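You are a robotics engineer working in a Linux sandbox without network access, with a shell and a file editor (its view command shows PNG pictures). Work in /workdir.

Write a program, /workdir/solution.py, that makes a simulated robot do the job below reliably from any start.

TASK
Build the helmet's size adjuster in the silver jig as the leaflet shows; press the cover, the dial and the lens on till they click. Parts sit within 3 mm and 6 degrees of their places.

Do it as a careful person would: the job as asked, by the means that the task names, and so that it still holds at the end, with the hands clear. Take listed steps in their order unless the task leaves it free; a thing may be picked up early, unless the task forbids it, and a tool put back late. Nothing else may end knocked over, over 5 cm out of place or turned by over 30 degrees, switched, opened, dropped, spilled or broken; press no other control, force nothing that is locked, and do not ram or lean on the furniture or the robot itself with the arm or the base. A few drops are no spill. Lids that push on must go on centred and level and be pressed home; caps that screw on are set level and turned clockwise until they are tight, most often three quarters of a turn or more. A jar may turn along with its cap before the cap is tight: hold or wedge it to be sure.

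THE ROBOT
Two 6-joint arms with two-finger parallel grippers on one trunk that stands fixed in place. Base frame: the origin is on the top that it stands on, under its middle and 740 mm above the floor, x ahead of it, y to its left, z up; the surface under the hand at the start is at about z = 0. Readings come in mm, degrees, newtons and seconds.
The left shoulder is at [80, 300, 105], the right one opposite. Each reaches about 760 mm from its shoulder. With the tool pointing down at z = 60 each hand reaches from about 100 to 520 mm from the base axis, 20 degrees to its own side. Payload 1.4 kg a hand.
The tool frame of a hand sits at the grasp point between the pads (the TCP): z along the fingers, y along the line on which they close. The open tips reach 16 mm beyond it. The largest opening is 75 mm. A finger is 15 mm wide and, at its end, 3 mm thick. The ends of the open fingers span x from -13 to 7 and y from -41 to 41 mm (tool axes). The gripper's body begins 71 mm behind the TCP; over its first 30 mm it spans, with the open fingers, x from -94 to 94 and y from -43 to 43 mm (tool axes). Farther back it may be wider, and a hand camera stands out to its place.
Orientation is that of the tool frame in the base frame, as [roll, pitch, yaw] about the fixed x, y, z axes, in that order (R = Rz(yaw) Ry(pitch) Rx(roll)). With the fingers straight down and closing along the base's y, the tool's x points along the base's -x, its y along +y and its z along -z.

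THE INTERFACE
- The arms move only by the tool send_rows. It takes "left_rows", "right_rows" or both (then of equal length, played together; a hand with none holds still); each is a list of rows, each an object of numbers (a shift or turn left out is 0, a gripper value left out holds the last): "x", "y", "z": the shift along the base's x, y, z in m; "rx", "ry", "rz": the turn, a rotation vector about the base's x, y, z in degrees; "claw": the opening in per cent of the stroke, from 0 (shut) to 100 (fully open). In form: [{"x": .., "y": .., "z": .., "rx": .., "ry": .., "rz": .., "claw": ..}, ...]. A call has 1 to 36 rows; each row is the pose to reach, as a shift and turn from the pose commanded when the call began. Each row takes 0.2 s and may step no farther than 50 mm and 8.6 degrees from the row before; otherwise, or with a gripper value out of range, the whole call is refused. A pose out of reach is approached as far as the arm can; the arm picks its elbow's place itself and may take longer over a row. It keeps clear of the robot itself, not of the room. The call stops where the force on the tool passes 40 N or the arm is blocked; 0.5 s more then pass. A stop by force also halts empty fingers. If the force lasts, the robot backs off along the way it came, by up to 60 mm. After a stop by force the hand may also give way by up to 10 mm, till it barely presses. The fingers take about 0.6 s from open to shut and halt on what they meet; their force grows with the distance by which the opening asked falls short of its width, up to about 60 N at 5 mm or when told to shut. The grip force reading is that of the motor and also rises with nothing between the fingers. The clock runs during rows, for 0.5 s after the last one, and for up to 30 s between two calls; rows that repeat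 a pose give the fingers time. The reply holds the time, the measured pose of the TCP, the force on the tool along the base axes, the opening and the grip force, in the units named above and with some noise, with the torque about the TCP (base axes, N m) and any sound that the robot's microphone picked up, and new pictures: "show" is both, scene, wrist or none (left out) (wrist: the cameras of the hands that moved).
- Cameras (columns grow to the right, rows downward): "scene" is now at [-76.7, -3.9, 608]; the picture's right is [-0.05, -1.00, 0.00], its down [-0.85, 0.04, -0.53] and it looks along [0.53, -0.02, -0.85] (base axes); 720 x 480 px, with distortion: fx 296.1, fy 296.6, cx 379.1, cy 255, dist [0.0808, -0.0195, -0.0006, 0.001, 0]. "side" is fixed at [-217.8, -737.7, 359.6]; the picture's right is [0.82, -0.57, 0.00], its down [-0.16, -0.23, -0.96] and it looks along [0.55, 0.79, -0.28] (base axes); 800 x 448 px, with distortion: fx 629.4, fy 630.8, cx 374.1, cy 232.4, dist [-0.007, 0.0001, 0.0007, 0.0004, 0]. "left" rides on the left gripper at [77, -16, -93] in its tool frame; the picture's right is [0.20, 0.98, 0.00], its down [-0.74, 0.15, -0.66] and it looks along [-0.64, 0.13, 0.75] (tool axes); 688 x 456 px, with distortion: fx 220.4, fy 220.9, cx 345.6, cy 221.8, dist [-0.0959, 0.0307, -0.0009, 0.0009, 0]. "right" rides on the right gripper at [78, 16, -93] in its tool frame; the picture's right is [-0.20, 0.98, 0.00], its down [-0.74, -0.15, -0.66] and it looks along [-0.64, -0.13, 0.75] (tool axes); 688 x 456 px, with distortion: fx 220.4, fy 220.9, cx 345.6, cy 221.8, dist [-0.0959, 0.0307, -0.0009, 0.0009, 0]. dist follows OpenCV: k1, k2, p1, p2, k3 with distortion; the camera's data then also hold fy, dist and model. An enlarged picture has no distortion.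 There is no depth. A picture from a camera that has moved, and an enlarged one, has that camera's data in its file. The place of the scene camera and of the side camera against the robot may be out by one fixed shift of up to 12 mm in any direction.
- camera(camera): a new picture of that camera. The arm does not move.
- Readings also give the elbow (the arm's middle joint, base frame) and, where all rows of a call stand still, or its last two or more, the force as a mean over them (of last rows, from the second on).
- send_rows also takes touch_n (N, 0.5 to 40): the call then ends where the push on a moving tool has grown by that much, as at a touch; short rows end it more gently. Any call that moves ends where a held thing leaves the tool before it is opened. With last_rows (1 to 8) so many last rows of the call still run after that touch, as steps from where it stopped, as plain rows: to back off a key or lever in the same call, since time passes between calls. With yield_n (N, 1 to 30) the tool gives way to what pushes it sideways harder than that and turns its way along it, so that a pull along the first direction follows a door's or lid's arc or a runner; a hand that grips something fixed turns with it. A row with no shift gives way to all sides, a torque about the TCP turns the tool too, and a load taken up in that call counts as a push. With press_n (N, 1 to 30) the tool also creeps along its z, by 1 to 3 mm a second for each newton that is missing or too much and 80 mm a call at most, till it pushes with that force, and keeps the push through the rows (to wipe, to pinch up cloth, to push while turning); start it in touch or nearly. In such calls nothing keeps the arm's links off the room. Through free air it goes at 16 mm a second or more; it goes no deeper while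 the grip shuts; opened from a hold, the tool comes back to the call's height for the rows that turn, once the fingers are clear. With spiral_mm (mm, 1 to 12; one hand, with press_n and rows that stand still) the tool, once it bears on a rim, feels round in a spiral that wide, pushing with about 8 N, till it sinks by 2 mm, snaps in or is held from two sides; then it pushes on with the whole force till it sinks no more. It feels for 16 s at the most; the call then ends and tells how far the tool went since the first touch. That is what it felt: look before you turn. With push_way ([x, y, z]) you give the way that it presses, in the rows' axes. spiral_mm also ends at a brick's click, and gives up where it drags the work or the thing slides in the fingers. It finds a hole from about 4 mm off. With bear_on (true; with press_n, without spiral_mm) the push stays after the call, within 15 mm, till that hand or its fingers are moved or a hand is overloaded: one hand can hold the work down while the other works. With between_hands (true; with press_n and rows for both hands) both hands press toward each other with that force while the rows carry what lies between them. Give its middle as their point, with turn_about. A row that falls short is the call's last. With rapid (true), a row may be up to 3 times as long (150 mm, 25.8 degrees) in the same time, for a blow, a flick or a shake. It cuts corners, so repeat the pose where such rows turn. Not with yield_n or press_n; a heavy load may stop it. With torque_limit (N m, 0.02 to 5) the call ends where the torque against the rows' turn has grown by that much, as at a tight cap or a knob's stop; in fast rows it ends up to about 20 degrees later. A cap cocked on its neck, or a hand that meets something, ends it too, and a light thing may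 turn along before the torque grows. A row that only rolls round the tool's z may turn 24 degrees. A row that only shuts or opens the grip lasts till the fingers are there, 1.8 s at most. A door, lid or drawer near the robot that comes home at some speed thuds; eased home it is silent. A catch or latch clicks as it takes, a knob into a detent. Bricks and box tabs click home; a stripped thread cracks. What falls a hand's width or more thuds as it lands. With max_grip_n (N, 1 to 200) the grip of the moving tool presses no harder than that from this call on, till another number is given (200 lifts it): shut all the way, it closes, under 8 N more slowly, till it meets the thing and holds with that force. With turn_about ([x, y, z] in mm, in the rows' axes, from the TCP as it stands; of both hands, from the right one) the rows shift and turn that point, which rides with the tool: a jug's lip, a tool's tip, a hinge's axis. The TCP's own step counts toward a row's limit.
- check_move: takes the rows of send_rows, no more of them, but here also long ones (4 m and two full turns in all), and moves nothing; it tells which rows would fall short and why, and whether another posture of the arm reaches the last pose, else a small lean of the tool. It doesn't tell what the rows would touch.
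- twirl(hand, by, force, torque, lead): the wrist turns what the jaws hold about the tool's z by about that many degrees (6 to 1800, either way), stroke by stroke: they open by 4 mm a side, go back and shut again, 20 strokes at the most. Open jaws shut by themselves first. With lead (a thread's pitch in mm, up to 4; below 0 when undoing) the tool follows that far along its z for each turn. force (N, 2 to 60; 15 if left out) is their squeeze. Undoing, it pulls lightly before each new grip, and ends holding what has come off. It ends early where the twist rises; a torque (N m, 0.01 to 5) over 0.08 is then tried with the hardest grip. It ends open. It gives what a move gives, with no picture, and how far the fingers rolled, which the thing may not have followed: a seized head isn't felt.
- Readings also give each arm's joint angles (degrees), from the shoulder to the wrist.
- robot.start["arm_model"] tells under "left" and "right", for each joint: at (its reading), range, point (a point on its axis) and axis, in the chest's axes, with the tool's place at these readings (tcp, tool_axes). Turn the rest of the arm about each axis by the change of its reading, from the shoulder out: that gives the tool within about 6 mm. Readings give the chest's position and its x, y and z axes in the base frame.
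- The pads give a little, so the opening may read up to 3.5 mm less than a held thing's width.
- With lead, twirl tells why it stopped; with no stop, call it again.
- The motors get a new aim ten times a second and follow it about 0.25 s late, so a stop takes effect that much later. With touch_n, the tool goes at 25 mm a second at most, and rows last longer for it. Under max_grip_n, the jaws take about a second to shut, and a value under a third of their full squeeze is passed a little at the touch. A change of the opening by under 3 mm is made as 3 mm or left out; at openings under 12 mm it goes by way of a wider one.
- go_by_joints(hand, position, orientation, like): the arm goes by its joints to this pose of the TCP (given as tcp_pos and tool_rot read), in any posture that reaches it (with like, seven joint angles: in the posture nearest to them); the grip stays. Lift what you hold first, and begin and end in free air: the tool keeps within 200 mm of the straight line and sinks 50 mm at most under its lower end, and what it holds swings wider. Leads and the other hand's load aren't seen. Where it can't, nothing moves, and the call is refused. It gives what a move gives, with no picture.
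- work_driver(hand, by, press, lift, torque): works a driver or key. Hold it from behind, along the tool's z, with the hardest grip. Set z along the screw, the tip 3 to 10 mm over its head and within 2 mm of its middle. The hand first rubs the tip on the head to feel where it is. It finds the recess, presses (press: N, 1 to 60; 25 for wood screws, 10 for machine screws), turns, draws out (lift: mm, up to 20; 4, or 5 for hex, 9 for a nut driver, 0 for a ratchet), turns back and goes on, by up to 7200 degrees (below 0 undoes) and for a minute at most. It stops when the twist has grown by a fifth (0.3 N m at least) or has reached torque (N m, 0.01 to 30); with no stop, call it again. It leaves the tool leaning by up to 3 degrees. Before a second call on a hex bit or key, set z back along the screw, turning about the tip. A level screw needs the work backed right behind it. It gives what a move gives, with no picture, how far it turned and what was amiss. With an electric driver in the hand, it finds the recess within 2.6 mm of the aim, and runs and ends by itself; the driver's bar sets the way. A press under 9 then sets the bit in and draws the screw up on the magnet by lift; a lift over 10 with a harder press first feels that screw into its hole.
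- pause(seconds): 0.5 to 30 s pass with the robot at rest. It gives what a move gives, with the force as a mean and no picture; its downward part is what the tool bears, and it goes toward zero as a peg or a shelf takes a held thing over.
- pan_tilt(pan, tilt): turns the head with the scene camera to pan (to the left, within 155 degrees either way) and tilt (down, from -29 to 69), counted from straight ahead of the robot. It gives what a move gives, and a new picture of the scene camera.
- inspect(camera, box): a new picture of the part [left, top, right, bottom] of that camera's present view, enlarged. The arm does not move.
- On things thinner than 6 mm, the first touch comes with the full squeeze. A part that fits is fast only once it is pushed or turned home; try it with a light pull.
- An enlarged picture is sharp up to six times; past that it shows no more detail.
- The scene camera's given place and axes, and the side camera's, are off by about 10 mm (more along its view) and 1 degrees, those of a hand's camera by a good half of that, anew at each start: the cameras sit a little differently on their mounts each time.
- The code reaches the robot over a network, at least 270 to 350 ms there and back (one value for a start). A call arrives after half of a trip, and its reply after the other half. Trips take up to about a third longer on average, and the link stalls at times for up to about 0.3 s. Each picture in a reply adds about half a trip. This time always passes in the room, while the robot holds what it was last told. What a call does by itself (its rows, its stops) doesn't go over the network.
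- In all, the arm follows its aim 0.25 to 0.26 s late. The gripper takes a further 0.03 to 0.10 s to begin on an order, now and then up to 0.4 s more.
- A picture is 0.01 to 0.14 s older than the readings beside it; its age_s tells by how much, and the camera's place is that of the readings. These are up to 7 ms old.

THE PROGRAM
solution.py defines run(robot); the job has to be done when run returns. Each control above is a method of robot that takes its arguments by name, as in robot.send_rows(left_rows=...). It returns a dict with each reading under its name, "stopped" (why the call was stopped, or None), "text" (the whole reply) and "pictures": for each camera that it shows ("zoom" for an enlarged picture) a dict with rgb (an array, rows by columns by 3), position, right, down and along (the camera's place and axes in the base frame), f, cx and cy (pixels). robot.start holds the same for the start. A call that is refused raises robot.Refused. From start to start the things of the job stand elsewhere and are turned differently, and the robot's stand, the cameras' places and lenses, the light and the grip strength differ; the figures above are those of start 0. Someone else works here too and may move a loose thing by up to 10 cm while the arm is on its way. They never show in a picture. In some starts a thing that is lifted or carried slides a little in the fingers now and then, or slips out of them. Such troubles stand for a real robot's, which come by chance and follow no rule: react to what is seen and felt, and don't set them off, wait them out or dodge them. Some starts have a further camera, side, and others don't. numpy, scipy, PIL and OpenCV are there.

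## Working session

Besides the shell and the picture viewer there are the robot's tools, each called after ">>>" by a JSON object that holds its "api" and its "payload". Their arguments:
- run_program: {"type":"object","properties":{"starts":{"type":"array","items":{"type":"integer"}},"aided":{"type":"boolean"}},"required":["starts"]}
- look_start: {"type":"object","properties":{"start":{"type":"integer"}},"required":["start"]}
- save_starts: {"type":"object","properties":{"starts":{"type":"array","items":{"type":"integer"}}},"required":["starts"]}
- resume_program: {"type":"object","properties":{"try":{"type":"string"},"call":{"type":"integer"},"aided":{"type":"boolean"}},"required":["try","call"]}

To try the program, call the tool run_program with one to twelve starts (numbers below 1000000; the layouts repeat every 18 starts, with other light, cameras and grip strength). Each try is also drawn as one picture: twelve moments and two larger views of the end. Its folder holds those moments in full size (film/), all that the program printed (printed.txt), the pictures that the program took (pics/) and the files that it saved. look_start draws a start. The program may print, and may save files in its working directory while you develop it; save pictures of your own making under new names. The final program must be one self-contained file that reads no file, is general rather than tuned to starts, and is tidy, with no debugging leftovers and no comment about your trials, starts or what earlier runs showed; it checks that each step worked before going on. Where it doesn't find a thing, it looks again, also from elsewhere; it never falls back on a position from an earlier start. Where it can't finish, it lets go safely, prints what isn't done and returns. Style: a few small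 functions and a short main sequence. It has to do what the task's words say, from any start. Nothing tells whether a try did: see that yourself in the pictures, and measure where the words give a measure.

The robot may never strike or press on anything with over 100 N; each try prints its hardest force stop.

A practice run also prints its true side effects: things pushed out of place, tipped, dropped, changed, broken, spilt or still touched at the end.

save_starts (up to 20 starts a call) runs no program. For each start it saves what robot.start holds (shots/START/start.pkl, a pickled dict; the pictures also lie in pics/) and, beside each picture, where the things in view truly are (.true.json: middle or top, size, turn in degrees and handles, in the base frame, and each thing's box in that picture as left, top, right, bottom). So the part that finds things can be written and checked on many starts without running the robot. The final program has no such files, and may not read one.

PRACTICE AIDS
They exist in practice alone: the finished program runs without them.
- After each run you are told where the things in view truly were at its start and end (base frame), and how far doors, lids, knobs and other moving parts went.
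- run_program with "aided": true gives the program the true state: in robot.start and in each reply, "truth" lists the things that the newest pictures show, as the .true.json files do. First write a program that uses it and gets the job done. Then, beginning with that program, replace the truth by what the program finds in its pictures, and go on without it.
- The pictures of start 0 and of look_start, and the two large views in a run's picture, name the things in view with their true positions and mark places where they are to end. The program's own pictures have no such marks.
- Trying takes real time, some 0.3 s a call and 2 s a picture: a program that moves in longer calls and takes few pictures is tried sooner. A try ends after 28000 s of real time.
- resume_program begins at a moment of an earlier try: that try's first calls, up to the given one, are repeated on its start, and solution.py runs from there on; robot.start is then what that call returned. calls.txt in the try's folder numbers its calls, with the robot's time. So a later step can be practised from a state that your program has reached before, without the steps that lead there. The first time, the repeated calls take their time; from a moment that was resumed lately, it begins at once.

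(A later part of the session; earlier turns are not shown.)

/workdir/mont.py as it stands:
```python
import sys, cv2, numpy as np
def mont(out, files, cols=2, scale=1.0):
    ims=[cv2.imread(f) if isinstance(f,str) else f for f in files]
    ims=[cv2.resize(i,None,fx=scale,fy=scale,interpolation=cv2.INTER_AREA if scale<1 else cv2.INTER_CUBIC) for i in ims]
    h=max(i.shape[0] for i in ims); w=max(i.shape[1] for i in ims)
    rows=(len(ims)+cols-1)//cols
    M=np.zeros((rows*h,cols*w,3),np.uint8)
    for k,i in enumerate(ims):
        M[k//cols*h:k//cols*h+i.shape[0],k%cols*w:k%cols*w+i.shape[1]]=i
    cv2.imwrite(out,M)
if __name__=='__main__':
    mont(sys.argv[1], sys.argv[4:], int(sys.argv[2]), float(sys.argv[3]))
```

```bash
cd /workdir && cat src/a_geom.py src/b_vision.py
```

```text
import functools
import itertools
import math
import operator
from dataclasses import dataclass, field, replace

import cv2
import numpy as np
from scipy.spatial import ConvexHull
from scipy.spatial.transform import Rotation


# ---------------------------------------------------------------- poses (4 x 4, mm and degrees)

def rot(axis, degrees):
    axis = np.eye(3)["xyz".index(axis)] if isinstance(axis, str) else np.asarray(axis, float)
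    return cv2.Rodrigues(axis * math.radians(degrees))[0]


def rotvec(R):
    return Rotation.from_matrix(R).as_rotvec(degrees=True)


def pose(R=None, p=(0, 0, 0)):
    T = np.eye(4)
    if R is not None:
        T[:3, :3] = R
    T[:3, 3] = p
    return T


def inv(T):
    return pose(T[:3, :3].T, -T[:3, :3].T @ T[:3, 3])


def apply(T, points):
    return np.asarray(points, float) @ T[:3, :3].T + T[:3, 3]


def moved(T, step):
    """T shifted by step[:3] and turned about its own origin by step[3:], both along the outer axes."""
    step = np.r_[step, 0, 0, 0][:6]
    return pose(rot(step[3:], 1) @ T[:3, :3], T[:3, 3] + step[:3])


def gap(A, B):
    """The step that moves A to B."""
    return np.r_[B[:3, 3] - A[:3, 3], rotvec(B[:3, :3] @ A[:3, :3].T)]


def norm(v):
    return float(np.linalg.norm(v))


def unit(v):
    return v / np.maximum(np.linalg.norm(v, axis=-1, keepdims=True), 1e-9)


def yaw_of(T):
    return math.degrees(math.atan2(T[1, 0], T[0, 0]))


def tilt_of(T):
    return math.degrees(math.acos(np.clip(T[2, 2], -1, 1)))


def upright(p, yaw=0.0):
    return pose(rot("z", yaw), p)


def raised(T, height):
    return moved(T, (0, 0, height))


def backed(T, distance):
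    """A tool pose drawn back along its fingers."""
    return moved(T, -distance * T[:3, 2])


def spaced(limit, step):
    """Values from -limit to limit, at most step apart."""
    return np.linspace(-limit, limit, 2 * math.ceil(limit / step) + 1)


def around(points, margin):
    """The points, each moved by margin both ways along each axis."""
    return (np.reshape(points, (-1, 1, 3)) + margin * np.r_[np.eye(3), -np.eye(3)]).reshape(-1, 3)


# ---------------------------------------------------------------- shapes and their fit to pictures

MAP_BORDER = 100
LEVEL = (np.eye(3),)


class Shape:
    """The sharp edges of a thing, and the convex solids that it is made of."""

    def __init__(self, spacing=1.0):
        self.spacing = spacing
        self.points, self.tangents = np.zeros((0, 3)), np.zeros((0, 3))
        self.limbs, self.solids = [], []

    def add(self, points, tangents):
        self.points = np.vstack([self.points, points])
        self.tangents = np.vstack([self.tangents, np.broadcast_to(tangents, points.shape)])

    def line(self, *corners):
        for a, b in zip(np.array(corners[:-1], float), np.array(corners[1:], float)):
            n = max(1, int(norm(b - a) / self.spacing + 0.37))
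            self.add(a + np.outer((np.arange(n) + 1) / (n + 1), b - a), unit(b - a))

    def loop(self, corners):
        self.line(*corners, corners[0])

    def circle(self, r, z, x=0.0, y=0.0):
        a = np.linspace(0, 2 * np.pi, 8 * int(r / self.spacing + 1.37), endpoint=False)
        self.add(np.c_[x + r * np.cos(a), y + r * np.sin(a), z + 0 * a], np.c_[-np.sin(a), np.cos(a), 0 * a])

    def teeth(self, count, root, tip, levels):
        a, r = np.linspace(0, 2 * np.pi, 2 * count, endpoint=False), np.tile([root, tip], count)
        for z in levels:
            self.loop(list(np.c_[r * np.cos(a), r * np.sin(a), z + 0 * a]))

    def solid(self, corners):
        corners = np.array(corners, float)
        faces = np.unique(ConvexHull(corners).equations.round(5), axis=0)
        self.solids.append((faces[:, :3], -faces[:, 3], corners))

    def stack(self, *loops, edges=True):
        """A convex solid through level outlines, given from the bottom up."""
        self.solid(np.vstack(loops))
        if edges:
            for corners in loops:
                self.loop(corners)
            for column in zip(*loops):
                self.line(*column)

    def drum(self, r, bottom, top, x=0.0, y=0.0, limb=True):
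        """An upright cylinder; its outline depends on the viewpoint."""
        a = np.linspace(0, 2 * np.pi, 20, endpoint=False)
        self.solid(np.vstack([np.c_[x + r * np.cos(a), y + r * np.sin(a), z + 0 * a] for z in (bottom, top)]))
        if limb:
            self.limbs.append((x, y, r, bottom, top))

    def beam(self, a, b, r):
        ball = r * unit(np.array(list(itertools.product((-1.0, 0, 1), repeat=3))))
        self.solid(np.r_[a + ball, b + ball])

    def pin(self, r, bottom, top, x=0.0, chamfer=1.25):
        self.drum(r, bottom, top - chamfer, x)
        self.circle(r, top - chamfer, x)
        self.circle(r - chamfer, top, x)

    def bored_top(self, r, bore, z, chamfer):
        """The edges of a ring-shaped top face with both rims chamfered."""
        for radius, level in (r, z - chamfer), (r - chamfer, z), (bore + chamfer, z), (bore, z - chamfer):
            self.circle(radius, level)

    def outline(self, eye):
        """Points and tangents of all edges, for an eye given in the shape's own frame."""
        points, tangents = [self.points], [self.tangents]
        for x, y, r, bottom, top in self.limbs:
            spread = math.acos(min(1.0, r / math.hypot(eye[0] - x, eye[1] - y)))
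            z = np.linspace(bottom, top, int((top - bottom) / self.spacing + 2.37))[1:-1]
            for a in math.atan2(eye[1] - y, eye[0] - x) + np.array([-spread, spread]):
                points.append(np.c_[x + r * math.cos(a) + 0 * z, y + r * math.sin(a) + 0 * z, z])
                tangents.append(np.tile([0.0, 0.0, 1.0], (len(z), 1)))
        return np.vstack(points), np.vstack(tangents)

    def hides(self, points, eye, grow):
        hidden = np.zeros(len(points), bool)
        for normals, offsets, _ in self.solids:
            along = (eye - points) @ normals.T
            t = (offsets + grow - points @ normals.T) / np.where(np.abs(along) < 1e-9, 1e-9, along)
            enter = np.where(along < -1e-9, t, 0).max(axis=1)
            hidden |= np.maximum(enter, 0) < np.where(along > -1e-9, t, 1).min(axis=1)
        return hidden

    def distance(self, points):
        """About how far points lie outside the shape (below 0 inside)."""
        return np.min([(points @ normals.T - offsets).max(axis=-1) for normals, offsets, _ in self.solids], axis=0)

    def join(self, other, T):
        """Take in another shape, which stands upright at T."""
        self.add(apply(T, other.points), other.tangents @ T[:3, :3].T)
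        self.limbs += [(*apply(T, (x, y, 0))[:2], r, bottom + T[2, 3], top + T[2, 3])
                       for x, y, r, bottom, top in other.limbs]
        for _, _, corners in other.solids:
            self.solid(apply(T, corners))
        return self

    def corners(self):
        return np.vstack([corners for _, _, corners in self.solids])


def rect(x0, x1, y0, y1, z, inset=0.0):
    (x0, x1), (y0, y1) = sorted((x0, x1)), sorted((y0, y1))
    return [(x0 + inset, y0 + inset, z), (x1 - inset, y0 + inset, z),
            (x1 - inset, y1 - inset, z), (x0 + inset, y1 - inset, z)]


class View:
    """An undistorted picture, its camera's pose, and the (shape, pose, margin) of what may hide things in it."""

    def __init__(self, picture, T, screens=()):
        self.rgb, self.T, self.screens = picture["rgb"], T, list(screens)
        self.f, self.centre = picture["f"], np.array([picture["cx"], picture["cy"]])
        mix = np.array([[1 / 3, 1, 0.5], [1 / 3, -1, 0.5], [1 / 3, 0, -1]], np.float32)
        self.image = cv2.GaussianBlur(13 * np.float32(self.rgb) ** 0.6 @ mix, (0, 0), 0.8)
        self.size = np.array(self.rgb.shape[1::-1])
        self.grain = float(np.median(np.linalg.norm(self.image[::4, 2::4] - self.image[::4, :-2:4], axis=2))) / 2

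    def project(self, points):
        c = apply(inv(self.T), points)
        return c[:, :2] / np.maximum(c[:, 2:], 1.0) * self.f + self.centre, c

    def rays(self, pixels):
        flat = (np.atleast_2d(pixels) - self.centre) / self.f
        return unit(np.c_[flat, np.ones(len(flat))] @ self.T[:3, :3].T)

    def on_level(self, pixels, z):
        rays = self.rays(pixels)
        return self.T[:3, 3] + rays * np.abs((z - self.T[2, 3]) / (rays[:, 2:] + 1e-9))

    def contains(self, pixels, border=3):
        return ((pixels >= border) & (pixels < self.size - border)).all(axis=1)

    def visible(self, shape, T, most=10000):
        """The edge points and tangents of a shape that show in the picture, in the shape's frame."""
        eye = self.T[:3, 3]
        points, tangents = shape.outline(apply(inv(T), eye))
        keep = np.flatnonzero(self.contains(self.project(apply(T, points))[0]))
        keep = keep[::len(keep) // most + 1]
        for other, place, grow in [(shape, T, -0.08)] + self.screens:
            to_other = inv(place)
            keep = keep[~other.hides(apply(to_other @ T, points[keep]), apply(to_other, eye), grow)]
        return points[keep], tangents[keep]

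    def edge_frames(self, points, tangents):
        """Pixels and unit normals of edge points, and the pixels that each moves across its edge per mm."""
        pixels, c = self.project(points)
        along = unit(self.project(points + 0.1 * tangents)[0] - pixels)
        normals = np.c_[-along[:, 1], along[:, 0]]
        slope = np.c_[normals, -(normals * c[:, :2]).sum(axis=1) / c[:, 2]] * self.f / c[:, 2:]
        return pixels, normals, slope @ self.T[:3, :3].T

    def edges_across(self, pixels, normals, reach):
        """Offsets and strengths (0 to 1) of the picture's edges along each normal."""
        steps = np.arange(-reach - 2, reach + 3, dtype=np.float32)
        along = np.c_[normals[:, 1], -normals[:, 0]]
        profile = 0
        for side in (-1.5, 0, 1.5):
            at = ((pixels + side * along)[:, None] + steps[:, None] * normals[:, None]).astype(np.float32)
            profile = profile + cv2.remap(self.image, at[..., 0], at[..., 1], cv2.INTER_LINEAR,
                                          borderMode=cv2.BORDER_REPLICATE) / 3
        slope = np.linalg.norm(profile[:, 2:] - profile[:, :-2], axis=2) / 2
        before, g, after = slope[:, :-2], slope[:, 1:-1], slope[:, 2:]
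        offsets = steps[2:-2] + np.clip(0.5 * (before - after) / np.minimum(before + after - 2 * g, -1e-6), -0.5, 0.5)
        strength = g ** 2 / (g ** 2 + (0.6 + 2 * self.grain) ** 2)
        rival = cv2.dilate(g, np.ones((1, 11), np.uint8))
        return offsets, strength * np.sqrt(g / (rival + 1e-6)) * ((g >= before) & (g > after))

    def match(self, points, tangents, spread):
        """For each edge point: how far the picture's edge lies from it, how sure that is, and its slope."""
        pixels, normals, slope = self.edge_frames(points, tangents)
        offsets, strength = self.edges_across(pixels, normals, int(2.5 * spread + 2))
        likely = strength * np.exp(-0.5 * (offsets / spread) ** 2)
        total = likely.sum(axis=1)
        return (likely * offsets).sum(axis=1) / (total + 1e-9), total / (total + 0.3), slope, likely.max(axis=1)

    def slide(self, shape, T, reach):
        """T shifted level, by up to about reach mm, to where most of its edges show; and the evidence for it."""
        points, tangents = self.visible(shape, T, 500)
        if len(points) < 10:
            return T, 0.0
        pixels, normals, _ = self.edge_frames(apply(T, points), tangents @ T[:3, :3].T)
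        middle = apply(T, points.mean(axis=0))
        pixel, c = self.project(middle[None])
        r = min(int(reach * self.f / c[0, 2] / 2) + 1, MAP_BORDER)
        kinds = np.round(np.arctan2(normals[:, 1], normals[:, 0]) / np.pi * len(self.maps)).astype(int) % len(self.maps)
        distinct = np.unique((pixels // 4) @ (1e2, 1e6) + kinds, return_index=True)[1]
        sums = np.zeros((2, 2 * r + 1, 2 * r + 1), np.float32)
        lengthwise = np.abs(tangents[distinct, 0]) > 0.7
        for group, k, (u, v) in zip(lengthwise, kinds[distinct], (pixels[distinct] / 2).astype(int) + MAP_BORDER - r):
            sums[int(group)] += self.maps[k, v:v + 2 * r + 1, u:u + 2 * r + 1]
        sums -= 0.08 * np.bincount(lengthwise, minlength=2)[:, None, None]
        votes = 2 * np.sqrt(sums.clip(0.1).prod(axis=0))
        v, u = np.unravel_index(votes.argmax(), votes.shape)
        shift = self.on_level(pixel + [2 * (u - r), 2 * (v - r)], middle[2])[0] - middle
        return moved(T, shift), votes.max() * c[0, 2] / self.f

    def maps(self):
        maps = edge_maps(cv2.resize(self.image, None, fx=0.5, fy=0.5, interpolation=cv2.INTER_AREA), 1 + 2 * self.grain)
        return np.pad(maps, ((0, 0), (MAP_BORDER, MAP_BORDER), (MAP_BORDER, MAP_BORDER)))


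def edge_maps(image, faint, kinds=12):
    """For each direction, how clearly an edge with that normal passes near each pixel (about 0 to 1)."""
    gx, gy = cv2.Sobel(image, -1, 1, 0, scale=1 / 8), cv2.Sobel(image, -1, 0, 1, scale=1 / 8)
    xx, yy, xy = (gx * gx).sum(axis=2), (gy * gy).sum(axis=2), (gx * gy).sum(axis=2)
    power, angle = xx + yy, 0.5 * np.arctan2(2 * xy, xx - yy)
    strength = power / (power + faint ** 2 + 0.7 * cv2.blur(power, (7, 7)))
    maps = [cv2.dilate(strength * np.cos(angle - k * np.pi / kinds) ** 12, np.ones((2, 2), np.uint8))
            for k in range(kinds)]
    return np.array([m - 0.6 * cv2.blur(m, (15, 15)) for m in (cv2.GaussianBlur(m, (0, 0), 0.7) for m in maps)])


def fit(shape, views, T, doubt, spreads=(6, 4, 3, 2, 1.5, 1, 1), prior=None):
    """Fit a pose to the edges in the views. doubt: how far (mm, degrees) it may be from the prior, along and about
    its own axes. Returns the pose and the share of the visible edges that the pictures confirm."""
    prior = T if prior is None else prior
    axes = np.kron(np.eye(2), prior[:3, :3])
    stiffness = axes @ np.diag(1 / np.square(doubt, dtype=float)) @ axes.T
    share = 0.0
    for k, spread in enumerate(spreads):
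        if k % 3 == 0:
            seen = [(view,) + view.visible(shape, T) for view in views]
            seen = [item for item in seen if len(item[1]) > 5]
            if not seen:
                return T, 0.0
        for _ in range(3):
            H, b, support = stiffness.copy(), stiffness @ gap(T, prior), []
            for view, points, tangents in seen:
                arms = points @ T[:3, :3].T
                offsets, weights, slope, best = view.match(arms + T[:3, 3], tangents @ T[:3, :3].T, spread)
                J = np.c_[slope, np.radians(np.cross(arms, slope))]
                weights = weights * min(1.0, 200 / len(points)) / spread ** 2
                H += J.T @ (J * weights[:, None])
                b += J.T @ (weights * offsets)
                support.append(best)
            T = moved(T, np.linalg.solve(H, b))
            share = float(np.concatenate(support).mean())
    return T, share


def locate(shape, view, T, reach, doubt, turn=0.0, leans=LEVEL):
    """Like fit, but for a thing that may lie up to reach mm and turn degrees away from T, and lean in other ways."""
    sight, middle = T[:3, 3] - view.T[:3, 3], shape.points.mean(axis=0)
    turns = [lean @ rot("z", a) for lean in leans for a in spaced(turn, min(3, 200 / np.abs(shape.points).max()))]
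    starts = [view.slide(shape, moved(T @ pose(R, middle - R @ middle), unit(sight) * depth), reach)
              for depth in spaced(2 * doubt[2], norm(sight) / 120 + 3) for R in turns]
    starts.sort(key=lambda start: -start[1])
    return max((fit(shape, [view], view.slide(shape, S, 2)[0], doubt) for S, _ in starts[:4]), key=lambda f: f[1])
```

```bash
cd /workdir && cat src/c_shapes.py src/d_arm.py
```

```text
# ---------------------------------------------------------------- the things (mm; x along the length, z up)

def jig_shape(pad=(90.0, 127.0), pad_side=14.0, pad_tops=(14.55, 17.15), pin=115.0, pin_top=24.85):
    s = Shape()
    s.stack(rect(-144, 144, -39, 39, 0), rect(-144, 144, -39, 39, 11.9), edges=False)
    for end, top in zip((-1, 1), pad_tops):
        s.stack(*(rect(end * pad[0], end * pad[1], -pad_side, pad_side, z) for z in (12, top)))
        s.pin(2.5, top, pin_top, end * pin)
        for side in (-1, 1):
            s.circle(3.84, 12.1, end * 135, side * 30)
            for x0, x1, y0 in (29, 38.5, 16.5), (38.5, 45, 13):
                block = end * x0, end * x1, side * y0, side * 23
                s.stack(rect(*block, 12), rect(*block, 16.4), rect(*block, 18, inset=1.5))
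    return s


def rail_tray_shape():
    s = Shape(2.0)
    s.stack(*(rect(-85, 85, -57.5, 57.5, z) for z in (0, 4)))
    for x in -49, 29:
        s.stack(*(rect(x - 4, x + 4, -51, 51, z) for z in (4, 12)))
    for x, y in itertools.product((-77, 77), (-50, 50)):
        s.circle(3.8, 4.5, x, y)
    return s


def peg_tray_shape():
    s = Shape(2.0)
    s.stack(*(rect(-89.5, 89.5, -24, 24, z) for z in (0, 6)))
    for x, r in (-60, 5), (0, 9), (60, 8):
        s.drum(r, 6, 14, x)
        s.circle(r, 6.1, x)
    for x, y in itertools.product((-83, 83), (-18, 18)):
        s.circle(3.8, 6.5, x, y)
    return s


def leaflet_shape(half=209.5, run=0.56, foot=4.6, frame=7.65):
    """The leaning leaflet; its origin is the middle of its front foot."""
    s = Shape(3.0)
    s.solid(rect(-half, half, -2, 191, 0) + rect(-half, half, 263 * run, 191, 265))
    for inset in 0, frame:
        s.line(*[(k * (half - inset), z * run - 2.5, foot + z) for k, z in ((-1, 120), (-1, inset), (1, inset), (1, 120))])
    return s


def stand_shape():
    """The robot's own stand: the mast, and the feet and plates of the arms."""
    s = Shape()
    s.drum(54, 0, 48, limb=False)
    s.drum(45, 48, 110, limb=False)
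    s.solid(rect(-35, 20, -22, 22, 110) + rect(-150, -70, -25, 25, 400))
    for k in (-1, 1):
        s.stack(rect(25, 95, k * 200, k * 400, 0), rect(25, 95, k * 200, k * 400, 2), edges=False)
        s.drum(42, 2, 60, 60, k * 300, limb=False)
        s.drum(62, 60, 140, 60, k * 300, limb=False)
        for a, b in ((25, 208), (25, 270)), ((95, 210), (95, 270)), ((33, 200), (87, 200)):
            s.line((a[0], k * a[1], 2.05), (b[0], k * b[1], 2.05))
        for x, y in itertools.product((40, 80), (210, 250)):
            s.circle(3, 2.05, x, k * y)
    return s


def housing_shape(end=38.0, side=16.1, inner=12.67, floor=2.5, wall=10.77, chamfer=1.0, post=26.0):
    s = Shape()
    s.stack(rect(-end, end, -side, side, 0), rect(-end, end, -side, side, floor), edges=False)
    s.loop(rect(-end, end, -side, side, 0.1))
    s.pin(2.5, floor, post)
    section = [(side, floor), (side, wall - chamfer), (side - chamfer, wall),
               (inner + chamfer, wall), (inner, wall - chamfer), (inner, floor)]
    for k in (-1, 1):
        s.line((k * end, -inner, floor), (k * end, inner, floor))
        ends = [[(x, k * y, z) for y, z in section] for x in (-end, end)]
        s.solid(ends[0] + ends[1])
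        for corners in ends + list(zip(*ends))[1:5]:
            s.line(*corners)
    return s


def band_shape(end=75.5, side=11.9, thick=2.5, hole=(-64.7, 3.6), slot=(18.4, 68.6, 8.6),
               block=(-22.9, -3.8, 6.05, 14.1)):
    s = Shape()
    x0, x1, y = slot
    for piece in (-end, x0, -side, side), (x0, x1, -side, -y), (x0, x1, y, side), (x1, end, -side, side):
        s.stack(rect(*piece, 0), rect(*piece, thick), edges=False)
    for z in (0, thick):
        s.loop(rect(-end, end, -side, side, z))
        s.line((x0, y, z), (x0, -y, z), (x1, -y, z), (x1, y, z))
    s.circle(hole[1], thick, hole[0])
    foot, top = (rect(block[0], block[1], -block[2], block[2], z) for z in (thick, block[3]))
    s.solid(foot + top)
    s.loop(top)
    for column in zip(foot, top):
        s.line(*column)
    return s


def cover_shape(end=37.9, side=19.38, under=7.45, top=9.8, hole=6.6, tab=(25.2, 19.0)):
    s = Shape()
    s.stack(rect(-end, end, -side, side, under), rect(-end, end, -side, side, top))
    s.circle(hole, top)
    for k in (-1, 1):
        s.stack(*(rect(-tab[0], tab[0], k * 16.6, k * tab[1], z) for z in (0, under)))
    return s


def pinion_shape(r=5.8, bore=2.92, top=23.3, chamfer=0.5, root=5.96, tip=7.24, gear=(1.4, 7.45)):
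    s = Shape(0.5)
    s.drum(6.6, 0.5, 6.6, limb=False)
    s.drum(r, 9, top - chamfer - 0.1)
    s.bored_top(r, bore, top, chamfer)
    s.teeth(14, root, tip, gear)
    s.limbs.append((0, 0, tip - 0.12, *gear))
    return s


def ring_shape(root=10.83, tip=12.4, bore=6.35, top=7.0, chamfer=0.5, foot=0.55):
    s = Shape(0.5)
    s.drum(11.4, 1.5, top - 1.5, limb=False)
    s.teeth(20, root, tip, (foot, top - chamfer))
    s.circle(bore + chamfer, top)
    s.circle(bore, top - chamfer)
    return s


def spacer_shape(r=9.5, bore=6.35, top=5.0, chamfer=0.5, foot=0.5):
    s = Shape(0.5)
    s.drum(r, foot, top - chamfer - 0.1)
    s.circle(r, foot)
    s.bored_top(r, bore, top, chamfer)
    return s


def dial_shape(r=17.22, recess=10.98, top=19.0, chamfer=0.6):
    s = Shape(0.7)
    s.drum(17.7, 0, 12, limb=False)
    s.drum(r, 13, top - chamfer - 0.1)
    s.bored_top(r, recess, top, chamfer)
    return s


def board_shape(r=10.39, cell=6.05, top=9.3, lamp=(2.54, 10.8), foot=0.1):
    s = Shape(0.5)
    s.drum(r, foot, top)
    s.drum(lamp[0], top, lamp[1], limb=False)
    for z in foot, cell, top:
        s.circle(r, z)
    s.circle(*lamp)
    return s


def lens_shape(r=14.5, wall=7.8, crown=(13.45, 10.25), foot=0.55):
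    s = Shape(0.7)
    s.drum(r, foot, wall)
    s.drum(crown[0] - 3, wall, 11.0, limb=False)
    for radius, z in (r, foot), (r, wall), crown:
        s.circle(radius, z)
    return s


def sketch(bore, *steps):
    """How a toothed round part looks from afar: smooth steps (radius, bottom, top) and a bore."""
    s = Shape(0.7)
    for r, bottom, top in steps:
        s.drum(r, bottom, top)
        s.circle(r + 0.05, bottom)
        s.circle(r + 0.05, top)
    for z in steps[0][1], steps[-1][2]:
        s.circle(bore, z)
    return s


def finger_shape(opening):
    """Both fingers in the tool frame, with those edges that the hand's camera sees against the background."""
    s = Shape()
    for k in (-1, 1):
        outer_tip, kink, heel, tip, back_tip, bend, back, root = (
            (x, k * (opening / 2 + y), z) for x, y, z in
            [(5.6, 2.83, 16.44), (5.57, 7.58, -10.69), (5.58, 25.24, -53.01), (5.79, -0.54, 15.4),
             (-5.21, -0.06, 15.98), (-16.19, -0.07, 4.79), (-49.9, 2.13, -32.32), (6.03, 3.15, -53.06)])
        s.line(heel, kink, outer_tip, tip, back_tip, bend, back)
        waist = [(x, k * (opening / 2 + y), -10) for x in (5.5, -31) for y in (0.9, 7.5)]
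        s.solid(waist + [outer_tip, tip, back_tip, bend, np.add(back_tip, (0, k * 2.8, 0))])
        s.solid(waist + [heel, root, back] + [(-60, k * (opening / 2 + y), -55) for y in (3, 25)])
    return s


# ---------------------------------------------------------------- the arms

FLIP = np.diag([-1.0, 1.0, -1.0])
WRIST_TO_TCP = np.array([44.0, 0.0, 166.3])
UPPER_ARM, FOREARM, FOREARM_BEND = 264.0, 252.2, 13.8
JOINT_RANGE = np.array([(-145, -85, 30, -87, -85, -117), (145, 115, 172, 87, 85, 117)])
FINGERTIP = np.array([0.0, 0.0, 16.0])


class Trouble(Exception):
    """A step did not work out."""


def downward(yaw=0.0, tilt=0.0):
    """The tool pointing down; tilt leans the fingers away from the hand's camera."""
    return rot("z", yaw) @ rot("y", -tilt) @ FLIP


class Camera:
    def __init__(self, robot, name):
        self.robot, self.name = robot, name
        self.lens = robot.start["pictures"][name]

    @staticmethod
    def pose_of(picture):
        axes = Rotation.from_matrix(np.c_[picture["right"], picture["down"], picture["along"]])
        return pose(axes.as_matrix(), picture["position"])

    def enlarge(self, points):
        """A picture of the part of the view that holds these points, given in the camera's frame."""
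        lens, size = self.lens, np.array(self.lens["rgb"].shape[1::-1])
        flat = np.clip(points[:, :2] / np.maximum(points[:, 2:], 1), -1.6, 1.6)
        K = np.array([[lens["f"], 0, lens["cx"]], [0, lens["fy"], lens["cy"]], [0, 0, 1]])
        pixels = cv2.projectPoints(np.c_[flat, np.ones(len(flat))], np.zeros(3), np.zeros(3), K,
                                   np.array(lens["dist"]))[0][:, 0].clip(0, size)
        extent = size * np.clip((np.ptp(pixels, axis=0) / size).max(), 1 / 6, 1)
        corner = np.clip((pixels.min(axis=0) + pixels.max(axis=0) - extent) / 2, 0, size - extent)
        box = [int(v) for v in np.r_[corner, corner + extent]]
        return self.robot.inspect(camera=self.name, box=box)["pictures"]["zoom"]

    def panorama(self):
        """One sharp picture of the whole bench, pieced together from enlarged ones that are brought to one exposure."""
        f, left, top, width, height = 950.0, -1.02, -0.44, 0.68, 0.48
        rgb = np.zeros((int(2 * height * f), int(3 * width * f), 3), np.float32)
        for u, v in itertools.product(left + width * np.array([1, 0, 2]), (top + height, top)):
            tile = self.enlarge(np.array(rect(u - 0.02, u + width + 0.02, v - 0.01, v + height + 0.01, 1)))
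            k = f / tile["f"]
            shift = np.array([[k, 0, -left * f - k * tile["cx"]], [0, k, -top * f - k * tile["cy"]]])
            piece = cv2.warpAffine(tile["rgb"], shift, rgb.shape[1::-1], flags=cv2.INTER_CUBIC) + np.float32(1)
            covered = cv2.warpAffine(np.ones_like(tile["rgb"][..., 0]), shift, rgb.shape[1::-1])
            covered = cv2.erode(covered, np.ones((7, 7), np.uint8)) > 0
            shared = covered & (rgb[..., 0] > 0)
            gain = np.median(rgb[shared] / piece[shared], axis=0) if shared.any() else 1
            rgb[covered & ~shared] = gain * piece[covered & ~shared]
        return View({"rgb": rgb, "f": f, "cx": -left * f, "cy": -top * f}, self.pose_of(tile))


class Arm:
    """One arm. Its poses are where the hand truly is: the readings, corrected by what its camera has seen."""

    def __init__(self, robot, side):
        self.robot, self.side, self.sign = robot, side, 1 if side == "left" else -1
        self.shoulder = np.array([60.0, 300.0 * self.sign, 105.0])
        self.camera = Camera(robot, side)
        self.reply, self.error = robot.start, np.zeros(6)
        self.clicked = self.oriented = False
        self.mount = inv(self.reading()) @ Camera.pose_of(self.camera.lens)

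    def posture(self, T):
        """Swing, radius and height of the wrist, and pitch, lean and roll of the hand, for a tool pose."""
        x, y, z = apply(T, -WRIST_TO_TCP) - self.shoulder
        swing = math.degrees(math.atan2(y, x))
        M = rot("z", -swing) @ T[:3, :3] @ FLIP
        angles = math.atan2(M[0, 2], M[2, 2]), math.asin(np.clip(-M[1, 2], -1, 1)), math.atan2(M[1, 0], M[1, 1])
        return np.r_[swing, math.hypot(x, y), z, np.degrees(angles)]

    def tool(self, posture):
        swing, radius, height, pitch, lean, roll = posture
        R = rot("z", swing) @ rot("y", pitch) @ rot("x", lean) @ rot("z", roll) @ FLIP
        return pose(R, self.shoulder + rot("z", swing) @ [radius, 0, height] + R @ WRIST_TO_TCP)

    def joints(self, T):
        """The six joint angles for a tool pose, or None if the arm is too short."""
        swing, radius, height, pitch, lean, roll = self.posture(T) - self.error
        u, v = radius - 20 + 74 * math.sin(math.radians(pitch)), height + 74 * math.cos(math.radians(pitch))
        span = math.hypot(u, v)
        if not 100 < span < UPPER_ARM + FOREARM - 8:
            return None
        shoulder = math.degrees(math.atan2(u, v) - math.acos((UPPER_ARM ** 2 + span ** 2 - FOREARM ** 2)
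                                                             / (2 * UPPER_ARM * span)))
        elbow = FOREARM_BEND + math.degrees(math.acos((span ** 2 - UPPER_ARM ** 2 - FOREARM ** 2)
                                                      / (2 * UPPER_ARM * FOREARM)))
        return np.array([swing, shoulder, elbow, pitch + 180 - shoulder - elbow, lean, roll])

    def slack(self, T):
        """How far, in degrees, the joints stay from their limits at a tool pose; below 0 out of reach."""
        joints = self.joints(T)
        return -1.0 if joints is None else min((joints - JOINT_RANGE[0]).min(), (JOINT_RANGE[1] - joints).min())

    def bones(self, T):
        """Shoulder, elbow, both wrist joints and the back of the gripper, for a tool pose within reach."""
        swing, shoulder, _, _, _, _ = self.joints(T)
        turn, wrist = rot("z", swing), apply(T, -WRIST_TO_TCP)
        root = self.shoulder + turn @ (20, 0, 0)
        return np.array([root, root + turn @ rot("y", shoulder) @ (0, 0, UPPER_ARM),
                         wrist + turn @ rot("y", self.posture(T)[3]) @ (0, 0, 74), wrist, apply(T, (-44, 0, -110))])

    def bulk(self):
        """The room that the arm takes up now."""
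        s, T = Shape(), self.pose()
        bones = self.bones(T)
        for a, b, r in zip(bones, bones[1:], (30, 46, 46, 46)):
            s.beam(a, b, r)
        s.solid(apply(T, rect(-25, 25, -60, 60, 35) + rect(-110, 110, -70, 70, -70) + rect(-110, 110, -70, 70, -120)))
        return s

    def reading(self):
        angles = self.reply[self.side + "_tool_rot"]
        return pose(Rotation.from_euler("xyz", angles, degrees=True).as_matrix(), self.reply[self.side + "_tcp_pos"])

    def pose(self):
        return self.tool(self.posture(self.reading()) + self.error)

    def opening(self):
        return self.reply[self.side + "_opening"]

    def load(self):
        """How hard the hand bears down."""
        return self.reply[self.side + "_ft_force"][2]

    def correct(self, seen, known):
        """Take in that a thing whose pose is known was seen at another pose."""
        self.error = self.posture(known @ inv(seen) @ self.pose()) - self.posture(self.reading())

    def look(self, points, screens=()):
        T = self.pose()
        picture = self.camera.enlarge(apply(inv(T @ self.mount), points))
        return View(picture, T @ self.mount, [(finger_shape(self.opening()), T, 0.7), *screens])

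    def calibrate(self):
        """Find how the camera sits on the hand, from a picture of the fingers."""
        fingers = finger_shape(self.opening())
        picture = self.camera.enlarge(apply(inv(self.mount), around([(0, -40, 0), (0, 40, 0)], 25)))
        T, share = locate(fingers, View(picture, self.mount), np.eye(4), 25, (7, 7, 7, 0.6, 0.6, 0.6))
        if share > 0.7:
            self.mount = inv(T) @ self.mount
        return share > 0.7

    def lifted(self, T, height, radius=math.inf):
        """T raised to at least this height, and drawn in to this radius, or as far as the arm's reach asks for."""
        posture = self.posture(raised(T, max(0, height - T[2, 3])))
        posture[1] = min(posture[1], radius)
        while self.slack(self.tool(posture)) < 2 and posture[1] > 250:
            posture[1] -= 5
        return self.tool(posture)

    def between(self, A, B, pace=1.0):
        """Tool poses from A to B, a row apart."""
        a, b = self.posture(A), self.posture(B)
        probes = [self.tool(a + (b - a) * k / 8) for k in range(9)]
        steps = np.array([gap(P, Q) for P, Q in zip(probes, probes[1:])]).reshape(-1, 2, 3)
        n = math.ceil(8 * (np.linalg.norm(steps, axis=2) / (40 * pace, 7.5)).max() - 1e-4)
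        return [self.tool(a + (b - a) * k / n) for k in range(1, n + 1)]

    def send(self, steps, opening=None, **options):
        """Play rows, given as steps from the present pose. Returns why they were stopped, if they were."""
        claw = {} if opening is None else {"claw": float(np.clip(opening / 0.755, 0, 100))}
        rows = [dict(zip(("x", "y", "z", "rx", "ry", "rz"), map(float, np.r_[s[:3] / 1000, s[3:]])), **claw)
                for s in steps]
        try:
            self.reply = self.robot.send_rows(**{self.side + "_rows": rows}, **options)
        except self.robot.Refused as refusal:
            raise Trouble(f"a move was refused ({refusal})")
        self.clicked |= "heard: snap" in self.reply["text"]
        return self.reply["stopped"]

    def follow(self, poses, opening=None):
        aims, start = [self.tool(self.posture(T) - self.error) for T in poses], self.reading()
        for k in range(0, len(aims), 35):
            chunk = aims[k:k + 35]
            if self.send([gap(start, T) for T in chunk + chunk[-1:]], opening):
                raise Trouble(f"the {self.side} arm was stopped ({self.reply['stopped']})")
            start = chunk[-1]

    def move(self, T, pace=0.4):
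        self.follow(self.between(self.pose(), T, pace))

    def settle(self, T, within, height, turn=0.8, tries=7):
        """Go to T and correct till the fingertips are within so many mm of their place, or bear on something."""
        for _ in range(tries):
            now = self.pose()
            miss = np.r_[apply(T, FINGERTIP) - apply(now, FINGERTIP), gap(now, T)[3:]]
            level = norm(miss[3:5]) < 1.0 and abs(miss[5]) < turn
            if level and norm(miss[:2]) < within and abs(miss[2]) < height or self.load() > 6 and miss[2] < 0:
                return
            self.move(moved(now, miss[:3]) if level else T)

    def press(self, force, rows=8, **options):
        return self.send([np.zeros(6)] * rows, press_n=force, push_way=[0, 0, -1], **options)

    def ease(self):
        """Take back a push, till the hand barely presses."""
        for _ in range(6):
            if self.load() > 2.5:
                self.send([np.r_[0, 0, 0.7 * self.load() * k, 0, 0, 0] for k in (0.5, 1, 1)])

    def grip(self, opening):
        self.send([np.zeros(6)] * 3, opening)
```

```bash
cd /workdir && cat src/devlog.py build.py lg.sh ov.py devv.py
```

```text
# ==== DEV
import pickle, time, json, os
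np.set_printoptions(precision=1, suppress=True, linewidth=200, floatmode='fixed')
COUNT = [0]
def log(*a):
    with open('log.txt', 'a') as f: print(*a, file=f)
def keep(view, tag, items, **kw):
    COUNT[0] += 1; n = COUNT[0]; os.makedirs('ov', exist_ok=True)
    rgb = np.clip(view.rgb, 0, 255).astype(np.uint8)
    flat = lambda s: s.__dict__
    pickle.dump(dict(png=cv2.imencode('.png', rgb)[1], f=view.f, cx=view.centre[0], cy=view.centre[1], T=view.T, tag=tag,
                     screens=[(flat(s), T, g) for s, T, g in view.screens], **kw), open('ov/%03d.pkl' % n, 'wb'))
    im = rgb[:, :, ::-1].copy()
    for shape, T in items:
        p, t = view.visible(shape, T)
        if len(p) == 0: continue
        best = view.match(apply(T, p), t @ T[:3, :3].T, 1.0)[3]
        for u, b in zip(view.project(apply(T, p))[0], best):
            cv2.circle(im, tuple(int(round(x)) for x in u), 1, (0, 255, 0) if b > .4 else (0, 0, 255), -1)
    cv2.putText(im, '%d %s' % (n, tag), (5, 20), 0, .6, (0, 255, 255), 2)
    cv2.imwrite('ov/%03d.jpg' % n, im)
    return n
def log_fit(tag, view, shape, expected, seen, share):
    n = keep(view, '%s %.2f' % (tag, share), [(shape, seen)], expected=expected, seen=seen, shape=shape.__dict__)
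    log('  #%d %s %.2f' % (n, tag, share), gap(expected, seen), 'at', seen[:3, 3], 'tilt %.0f' % tilt_of(seen))
def log_search(bench, view):
    n = keep(view, 'search', [(t.shape, t.pose) for t in bench.things if t.clarity > 0])
    log('  #%d search' % n, '; '.join('%s %.1f' % (t.name, t.clarity) + (' (%.0f,%.0f,%.0f t%.0f)' % (*t.pose[:3, 3], tilt_of(t.pose)) if t.clarity else '') for t in bench.things if t.clarity < 99))
def log_scout(view, part, known, clarity, T):
    n = keep(view, 'scout %s %.1f' % (part.name, clarity), [(t.shape, t.pose) for t in known] + ([] if T is None else [(part.shape, T)]))
    log('  #%d scout' % n, part.name, '%.1f' % clarity, None if T is None else (T[:3, 3], round(tilt_of(T))))
def log_plan(bench, part, arm, grasp):
    T = part.pose @ grasp
    log('  plan', part.name, arm.side, 'cost %.0f tilt %.0f lean %.0f' % (bench.planner.cost, lean_of(grasp), lean_of(T)), 'room %.1f' % bench.planner.room(arm, T, part, part.grip[2] + GAP)[0], arm.posture(T))
def log_arm(arm, tag, off=None):
    r = arm.reply
    log('    ', tag, '' if off is None else off, 'F', r[arm.side + '_ft_force'], 'open', arm.opening(), *[l[:200] for l in r['text'].split('\n') if not l.startswith(('left', 'right', 'chest', 'head', 'clock', 'stops so'))])

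RESUME = None
class Counted:
    """counts calls"""
    def __init__(s, r): s.r, s.n, s.start, s.Refused = r, 0, r.start, r.Refused
    def __getattr__(s, k):
        f = getattr(s.r, k)
        def g(*a, **kw):
            out = f(*a, **kw); s.n += 1
            extra = [l[:160] for l in out.get('text', '').split('\n') if l.startswith('heard') or 'stopped' in l and 'None' not in l]
            if out.get('stopped') or extra: log('      ! call', s.n, k, out.get('stopped'), extra)
            return out
        return g
def snapshot(bench, part):
    robot = bench.arms[0].robot
    strip = lambda r: {k: v for k, v in r.items() if k != 'pictures'}
    st = dict(things={t.name: {k: getattr(t, k) for k in ('pose', 'clarity', 'misses', 'fitted') if hasattr(t, k)} for t in bench.things},
              arms=[dict(reply=strip(a.reply), error=a.error, oriented=a.oriented, mount=a.mount) for a in bench.arms],
              bench={k: getattr(bench, k) for k in ('scene_error',)}, n=robot.n)
    os.makedirs('ov', exist_ok=True)
    if not os.path.exists('ov/start.pkl'): pickle.dump(bench.start_ if hasattr(bench, 'start_') else dict(robot.start), open('ov/start.pkl', 'wb'))
    pickle.dump(st, open('ov/state%04d.pkl' % robot.n, 'wb')); log('  snapshot call', robot.n)
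def resume(robot):
    folder, n = RESUME
    st = pickle.load(open('%s/ov/state%04d.pkl' % (folder, n), 'rb'))
    robot.start = pickle.load(open(folder + '/ov/start.pkl', 'rb')); robot.n = n
    bench = Bench(robot)
    for t in bench.things: t.__dict__.update(st['things'][t.name])
    for a, d in zip(bench.arms, st['arms']): a.__dict__.update(d)
    bench.__dict__.update(st['bench'])
    for part in bench.loose()[:STEPS]:
        log('==', part.name); fit_part(bench, part)
import glob,sys,re
dev='final' not in sys.argv
s=''.join(open(f).read() for f in sorted(glob.glob('/workdir/src/[a-g]_*.py')))
if dev: s+=open('/workdir/src/devlog.py').read()
else: s=''.join(l for l in s.splitlines(True) if not l.rstrip().endswith('#DEV'))
if 'resume' in sys.argv:
    i=sys.argv.index('resume'); s+='RESUME=(%r,%s); STEPS=%s\n'%(sorted(glob.glob('/workdir/runs/%s*'%sys.argv[i+1]))[-1],sys.argv[i+2],sys.argv[i+3])
compile(s,'solution.py','exec'); open('/workdir/solution.py','w').write(s); print(len(s.splitlines()),'lines', 'dev' if dev else 'final')
# lg.sh RUN from to [grep -v pattern]
cut -c1-400 runs/$1*/log.txt | sed -e 's/leaflet [^;]*; //; s/jig [^;]*; rail tray[^;]*; peg tray[^;]*; //' | sed -n "/$2/,/$3/p" | grep -vE "${4:-XXXX}" | sed -e 's/  */ /g; s/\[ /[/g' | cut -c1-${5:-150}
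import sys,glob
from mont import mont
# ov.py run cols scale idx...   -> v/a.png
run=sorted(glob.glob('runs/%s*'%sys.argv[1]))[-1]
fs=[f for i in sys.argv[4:] for f in sorted(glob.glob('%s/ov/%03d*.jpg'%(run,int(i))))]
mont('v/a.png',fs,int(sys.argv[2]),float(sys.argv[3]))
import pickle,sys,time,inspect,glob,json,os
for _f in sorted(glob.glob('/workdir/src/[a-g]_*.py')): exec(compile(open(_f).read(),_f,'exec'))
from mont import mont
np.set_printoptions(precision=2, suppress=True, linewidth=200)
def campose(p):
    R=np.c_[p['right'], p['down'], p['along']]
    return pose(Rotation.from_matrix(R).as_matrix(), p['position'])
def readpose(r, side):
    return pose(Rotation.from_euler("xyz", r[side + "_tool_rot"], degrees=True).as_matrix(), r[side + "_tcp_pos"])
def undist(p,f=None):
    if 'dist' not in p: return p
    K=np.array([[p['f'],0,p['cx']],[0,p['fy'],p['cy']],[0,0,1]])
    K2=K.copy(); K2[1,1]=K2[0,0]
    return dict(p,rgb=cv2.undistort(p['rgb'],K,np.array(p['dist']),None,K2))
def draw(view, items, scale=1, crop=None, gain=1, text=''):
    im=cv2.resize(np.clip(view.rgb[:,:,::-1].astype(np.float32)*gain,0,255).astype(np.uint8),None,fx=scale,fy=scale,interpolation=cv2.INTER_CUBIC)
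    allp=[]
    for shape,T in items:
        p,t=view.visible(shape,T)
        if len(p)==0: continue
        px=view.project(apply(T,p))[0]
        best=view.match(apply(T,p),t@T[:3,:3].T,1.0)[3]
        allp.append(px)
        for u,b in zip(px,best):
            c=tuple(int(round(x)) for x in (u+.5)*scale-.5)
            cv2.circle(im,c,1 if scale>=1 else 0,(0,255,0) if b>.4 else (0,0,255),-1)
    if crop and allp:
        a=np.vstack(allp)*scale; lo=np.maximum(a.min(0)-crop,0).astype(int); hi=(a.max(0)+crop).astype(int)
        im=im[lo[1]:hi[1],lo[0]:hi[0]].copy()
    if text: cv2.putText(im,text,(5,20),0,.6,(0,255,255),2)
    return im
def flat_dims(fn):
    d={}
    for k,p in inspect.signature(fn).parameters.items():
        if isinstance(p.default,tuple):
            for i,v in enumerate(p.default): d['%s.%d'%(k,i)]=v
        else: d[k]=p.default
    return d
def builder_of(fn):
    def b(d):
        kw={}
        for k,v in d.items():
            if '.' in k: kw[k.split('.')[0]]=kw.get(k.split('.')[0],())+(v,)
            else: kw[k]=v
        return fn(**kw)
    return b
def bundle(fn, free, views, poses, doubt, spreads=(3,2,1.5,1.5,1,1,1,1), pd=1.0, priors=None, d=None):
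    """views[i] (a view or list) sees shape at poses[i]; refines dims."""
    builder=builder_of(fn); d=dict(flat_dims(fn),**(d or {})); d0=dict(d); poses=list(poses); priors=list(poses) if priors is None else priors; n=len(free)
    for sp in spreads:
      for it in range(2):
        s=builder(d); alt=[]
        for k in free:
            e=dict(d); e[k]+=1e-3; alt.append(builder(e))
        N=n+6*len(views); H=np.zeros((N,N)); b=np.zeros(N); sh=[]
        for j,k in enumerate(free): H[j,j]+=1/pd**2; b[j]+=(d0[k]-d[k])/pd**2
        for i,(vs,T) in enumerate(zip(views,poses)):
          sl=slice(n+6*i,n+6*i+6); S=np.diag(1/np.square(doubt,dtype=float)); H[sl,sl]+=S; b[sl]+=S@gap(T,priors[i])
          for v in (vs if isinstance(vs,list) else [vs]):
            eye=apply(inv(T),v.T[:3,3]); P,Tn=s.outline(eye)
            keep=np.flatnonzero(v.contains(v.project(apply(T,P))[0]))
            for o,pl,g in [(s,T,-.08)]+v.screens:
                keep=keep[~o.hides(apply(inv(pl)@T,P[keep]),apply(inv(pl),v.T[:3,3]),g)]
            if len(keep)<5: sh.append(0); continue
            arms=P[keep]@T[:3,:3].T
            off,w,slope,best=v.match(arms+T[:3,3],Tn[keep]@T[:3,:3].T,sp); w=w/sp**2
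            J=np.zeros((len(keep),n+6))
            for j,a in enumerate(alt):
                Q=a.outline(eye)[0]
                if Q.shape==P.shape: J[:,j]=(((Q-P)[keep]/1e-3@T[:3,:3].T)*slope).sum(1)
            J[:,n:]=np.c_[slope,np.radians(np.cross(arms,slope))]
            ix=np.r_[np.arange(n),np.arange(n+6*i,n+6*i+6)]
            H[np.ix_(ix,ix)]+=J.T@(J*w[:,None]); b[ix]+=J.T@(w*off); sh.append(best.mean())
        x=np.linalg.solve(H,b)
        for j,k in enumerate(free): d[k]+=x[j]
        poses=[moved(T,x[n+6*i:n+6*i+6]) for i,T in enumerate(poses)]
    sd=np.sqrt(np.diag(np.linalg.inv(H)))
    print('  '.join('%s=%.2f(%.2f)'%(k,d[k],sd[j]) for j,k in enumerate(free))); print('share',np.array(sh))
    return d,poses
def load(run):
    return pickle.load(open(sorted(glob.glob('/workdir/runs/%s*'%run))[-1]+'/pics.pkl','rb'))
def view_of(p):
    v=View(p,p['T'])
    if 'tool' in p: v.screens=[(finger_shape(p['opening']),p['tool'],.7)]
    return v
def rectify(v, T, xr, yr, s, z=0, gain=1):
    K = np.array([[v.f,0,v.centre[0]],[0,v.f,v.centre[1]],[0,0,1]])
    M = (inv(v.T) @ T)[:3]
    A = np.array([[1/s,0,xr[0]],[0,-1/s,yr[1]],[0,0,z],[0,0,1]])
    im = cv2.warpPerspective(np.clip(v.rgb[:,:,::-1]*float(gain),0,255).astype(np.uint8), K@M@A, (int((xr[1]-xr[0])*s), int((yr[1]-yr[0])*s)), flags=cv2.INTER_CUBIC|cv2.WARP_INVERSE_MAP)
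    for x in range(int(xr[0]//10*10), int(xr[1])+1, 10):
        u=int((x-xr[0])*s); cv2.putText(im,str(x),(u-8,12),0,.35,(0,255,255),1)
        for y in range(int(yr[0]//10*10), int(yr[1])+1, 10):
            cv2.circle(im,(u,int((yr[1]-y)*s)),1,(0,0,255),-1)
    for y in range(int(yr[0]//10*10), int(yr[1])+1, 10):
        cv2.putText(im,str(y),(2,int((yr[1]-y)*s)+4),0,.35,(0,255,255),1)
    return im
JIGXY={0:(340,-40),1:(340,10),12:(340,10),15:(340,10),2:(340,60),3:(340,60),5:(340,60),7:(340,60),4:(240,10),10:(240,10),6:(290,110),8:(340,-40),9:(340,-40),17:(340,-40),11:(290,-90),13:(240,-90),14:(340,-140),16:(290,10)}
NAMES={'adjuster housing':'housing','toothed band':'band','pinion':'pinion','ratchet ring':'ring','brass spacer':'spacer','lamp board':'board','adjuster cover':'cover','ribbed dial':'dial','lamp lens':'lens','leaflet':'leaflet'}
def truths(start):
    things={}
    for cam in ('scene','left','right','side'):
        f='/workdir/shots/%d/pics/000_%s.true.json'%(start%18,cam)
        if os.path.exists(f):
            for t in json.load(open(f))['things']: things[(t['name'],tuple(t['centre']))]=dict(t,name=NAMES[t['name']])
    return list(things.values())
def pano(k,tag='p'):
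    p=pickle.load(open('/workdir/panos/%d%s.pkl'%(k,tag),'rb')); p['rgb']=p['rgb'].astype(np.float32)
    return View(p,p['T'])
def tpano(k,tag='p'):
    v=pano(k,tag); v.T=pickle.load(open('/workdir/panos/true.pkl','rb'))[k]; return v

class FakeRobot:
    def __init__(s,k): s.start=pickle.load(open('/workdir/shots/%d/start.pkl'%k,'rb'))
def fakearm(k,side,tag='p'):
    a=Arm(FakeRobot(k),side)
    if tag=='p':
        T=a.tool([110*a.sign,280,200,0,0,0]); a.reply=dict(a.reply); a.reply[side+'_tcp_pos']=T[:3,3]; a.reply[side+'_tool_rot']=Rotation.from_matrix(T[:3,:3]).as_euler('xyz',degrees=True)
    return a
def log_search(*a): pass
log=log_fit=log_arm=log_plan=log_search
def ovview(run,n):
    d=pickle.load(open('%s/ov/%03d.pkl'%(sorted(glob.glob('/workdir/runs/%s*'%run))[-1],n),'rb'))
    def shp(x):
        s=Shape(); s.__dict__.update(x); return s
    v=View(dict(rgb=cv2.imdecode(d['png'],1),f=d['f'],cx=d['cx'],cy=d['cy']),d['T'],[(shp(s),T,g) for s,T,g in d['screens']])
    if 'shape' in d: d['shape']=shp(d['shape'])
    return v,d
def ovstate(run,n=None):
    folder=sorted(glob.glob('/workdir/runs/%s*'%run))[-1]
    f=sorted(glob.glob(folder+'/ov/state*.pkl'))[-1] if n is None else '%s/ov/state%04d.pkl'%(folder,n)
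    st=pickle.load(open(f,'rb')); r=FakeRobot(0); r.start=pickle.load(open(folder+'/ov/start.pkl','rb')); r.pan_tilt=lambda **k:None
    b=Bench(r)
    for t in b.things: t.__dict__.update(st['things'][t.name])
    for a,d in zip(b.arms,st['arms']): a.__dict__.update(d)
    b.__dict__.update(st['bench'])
    return b
```

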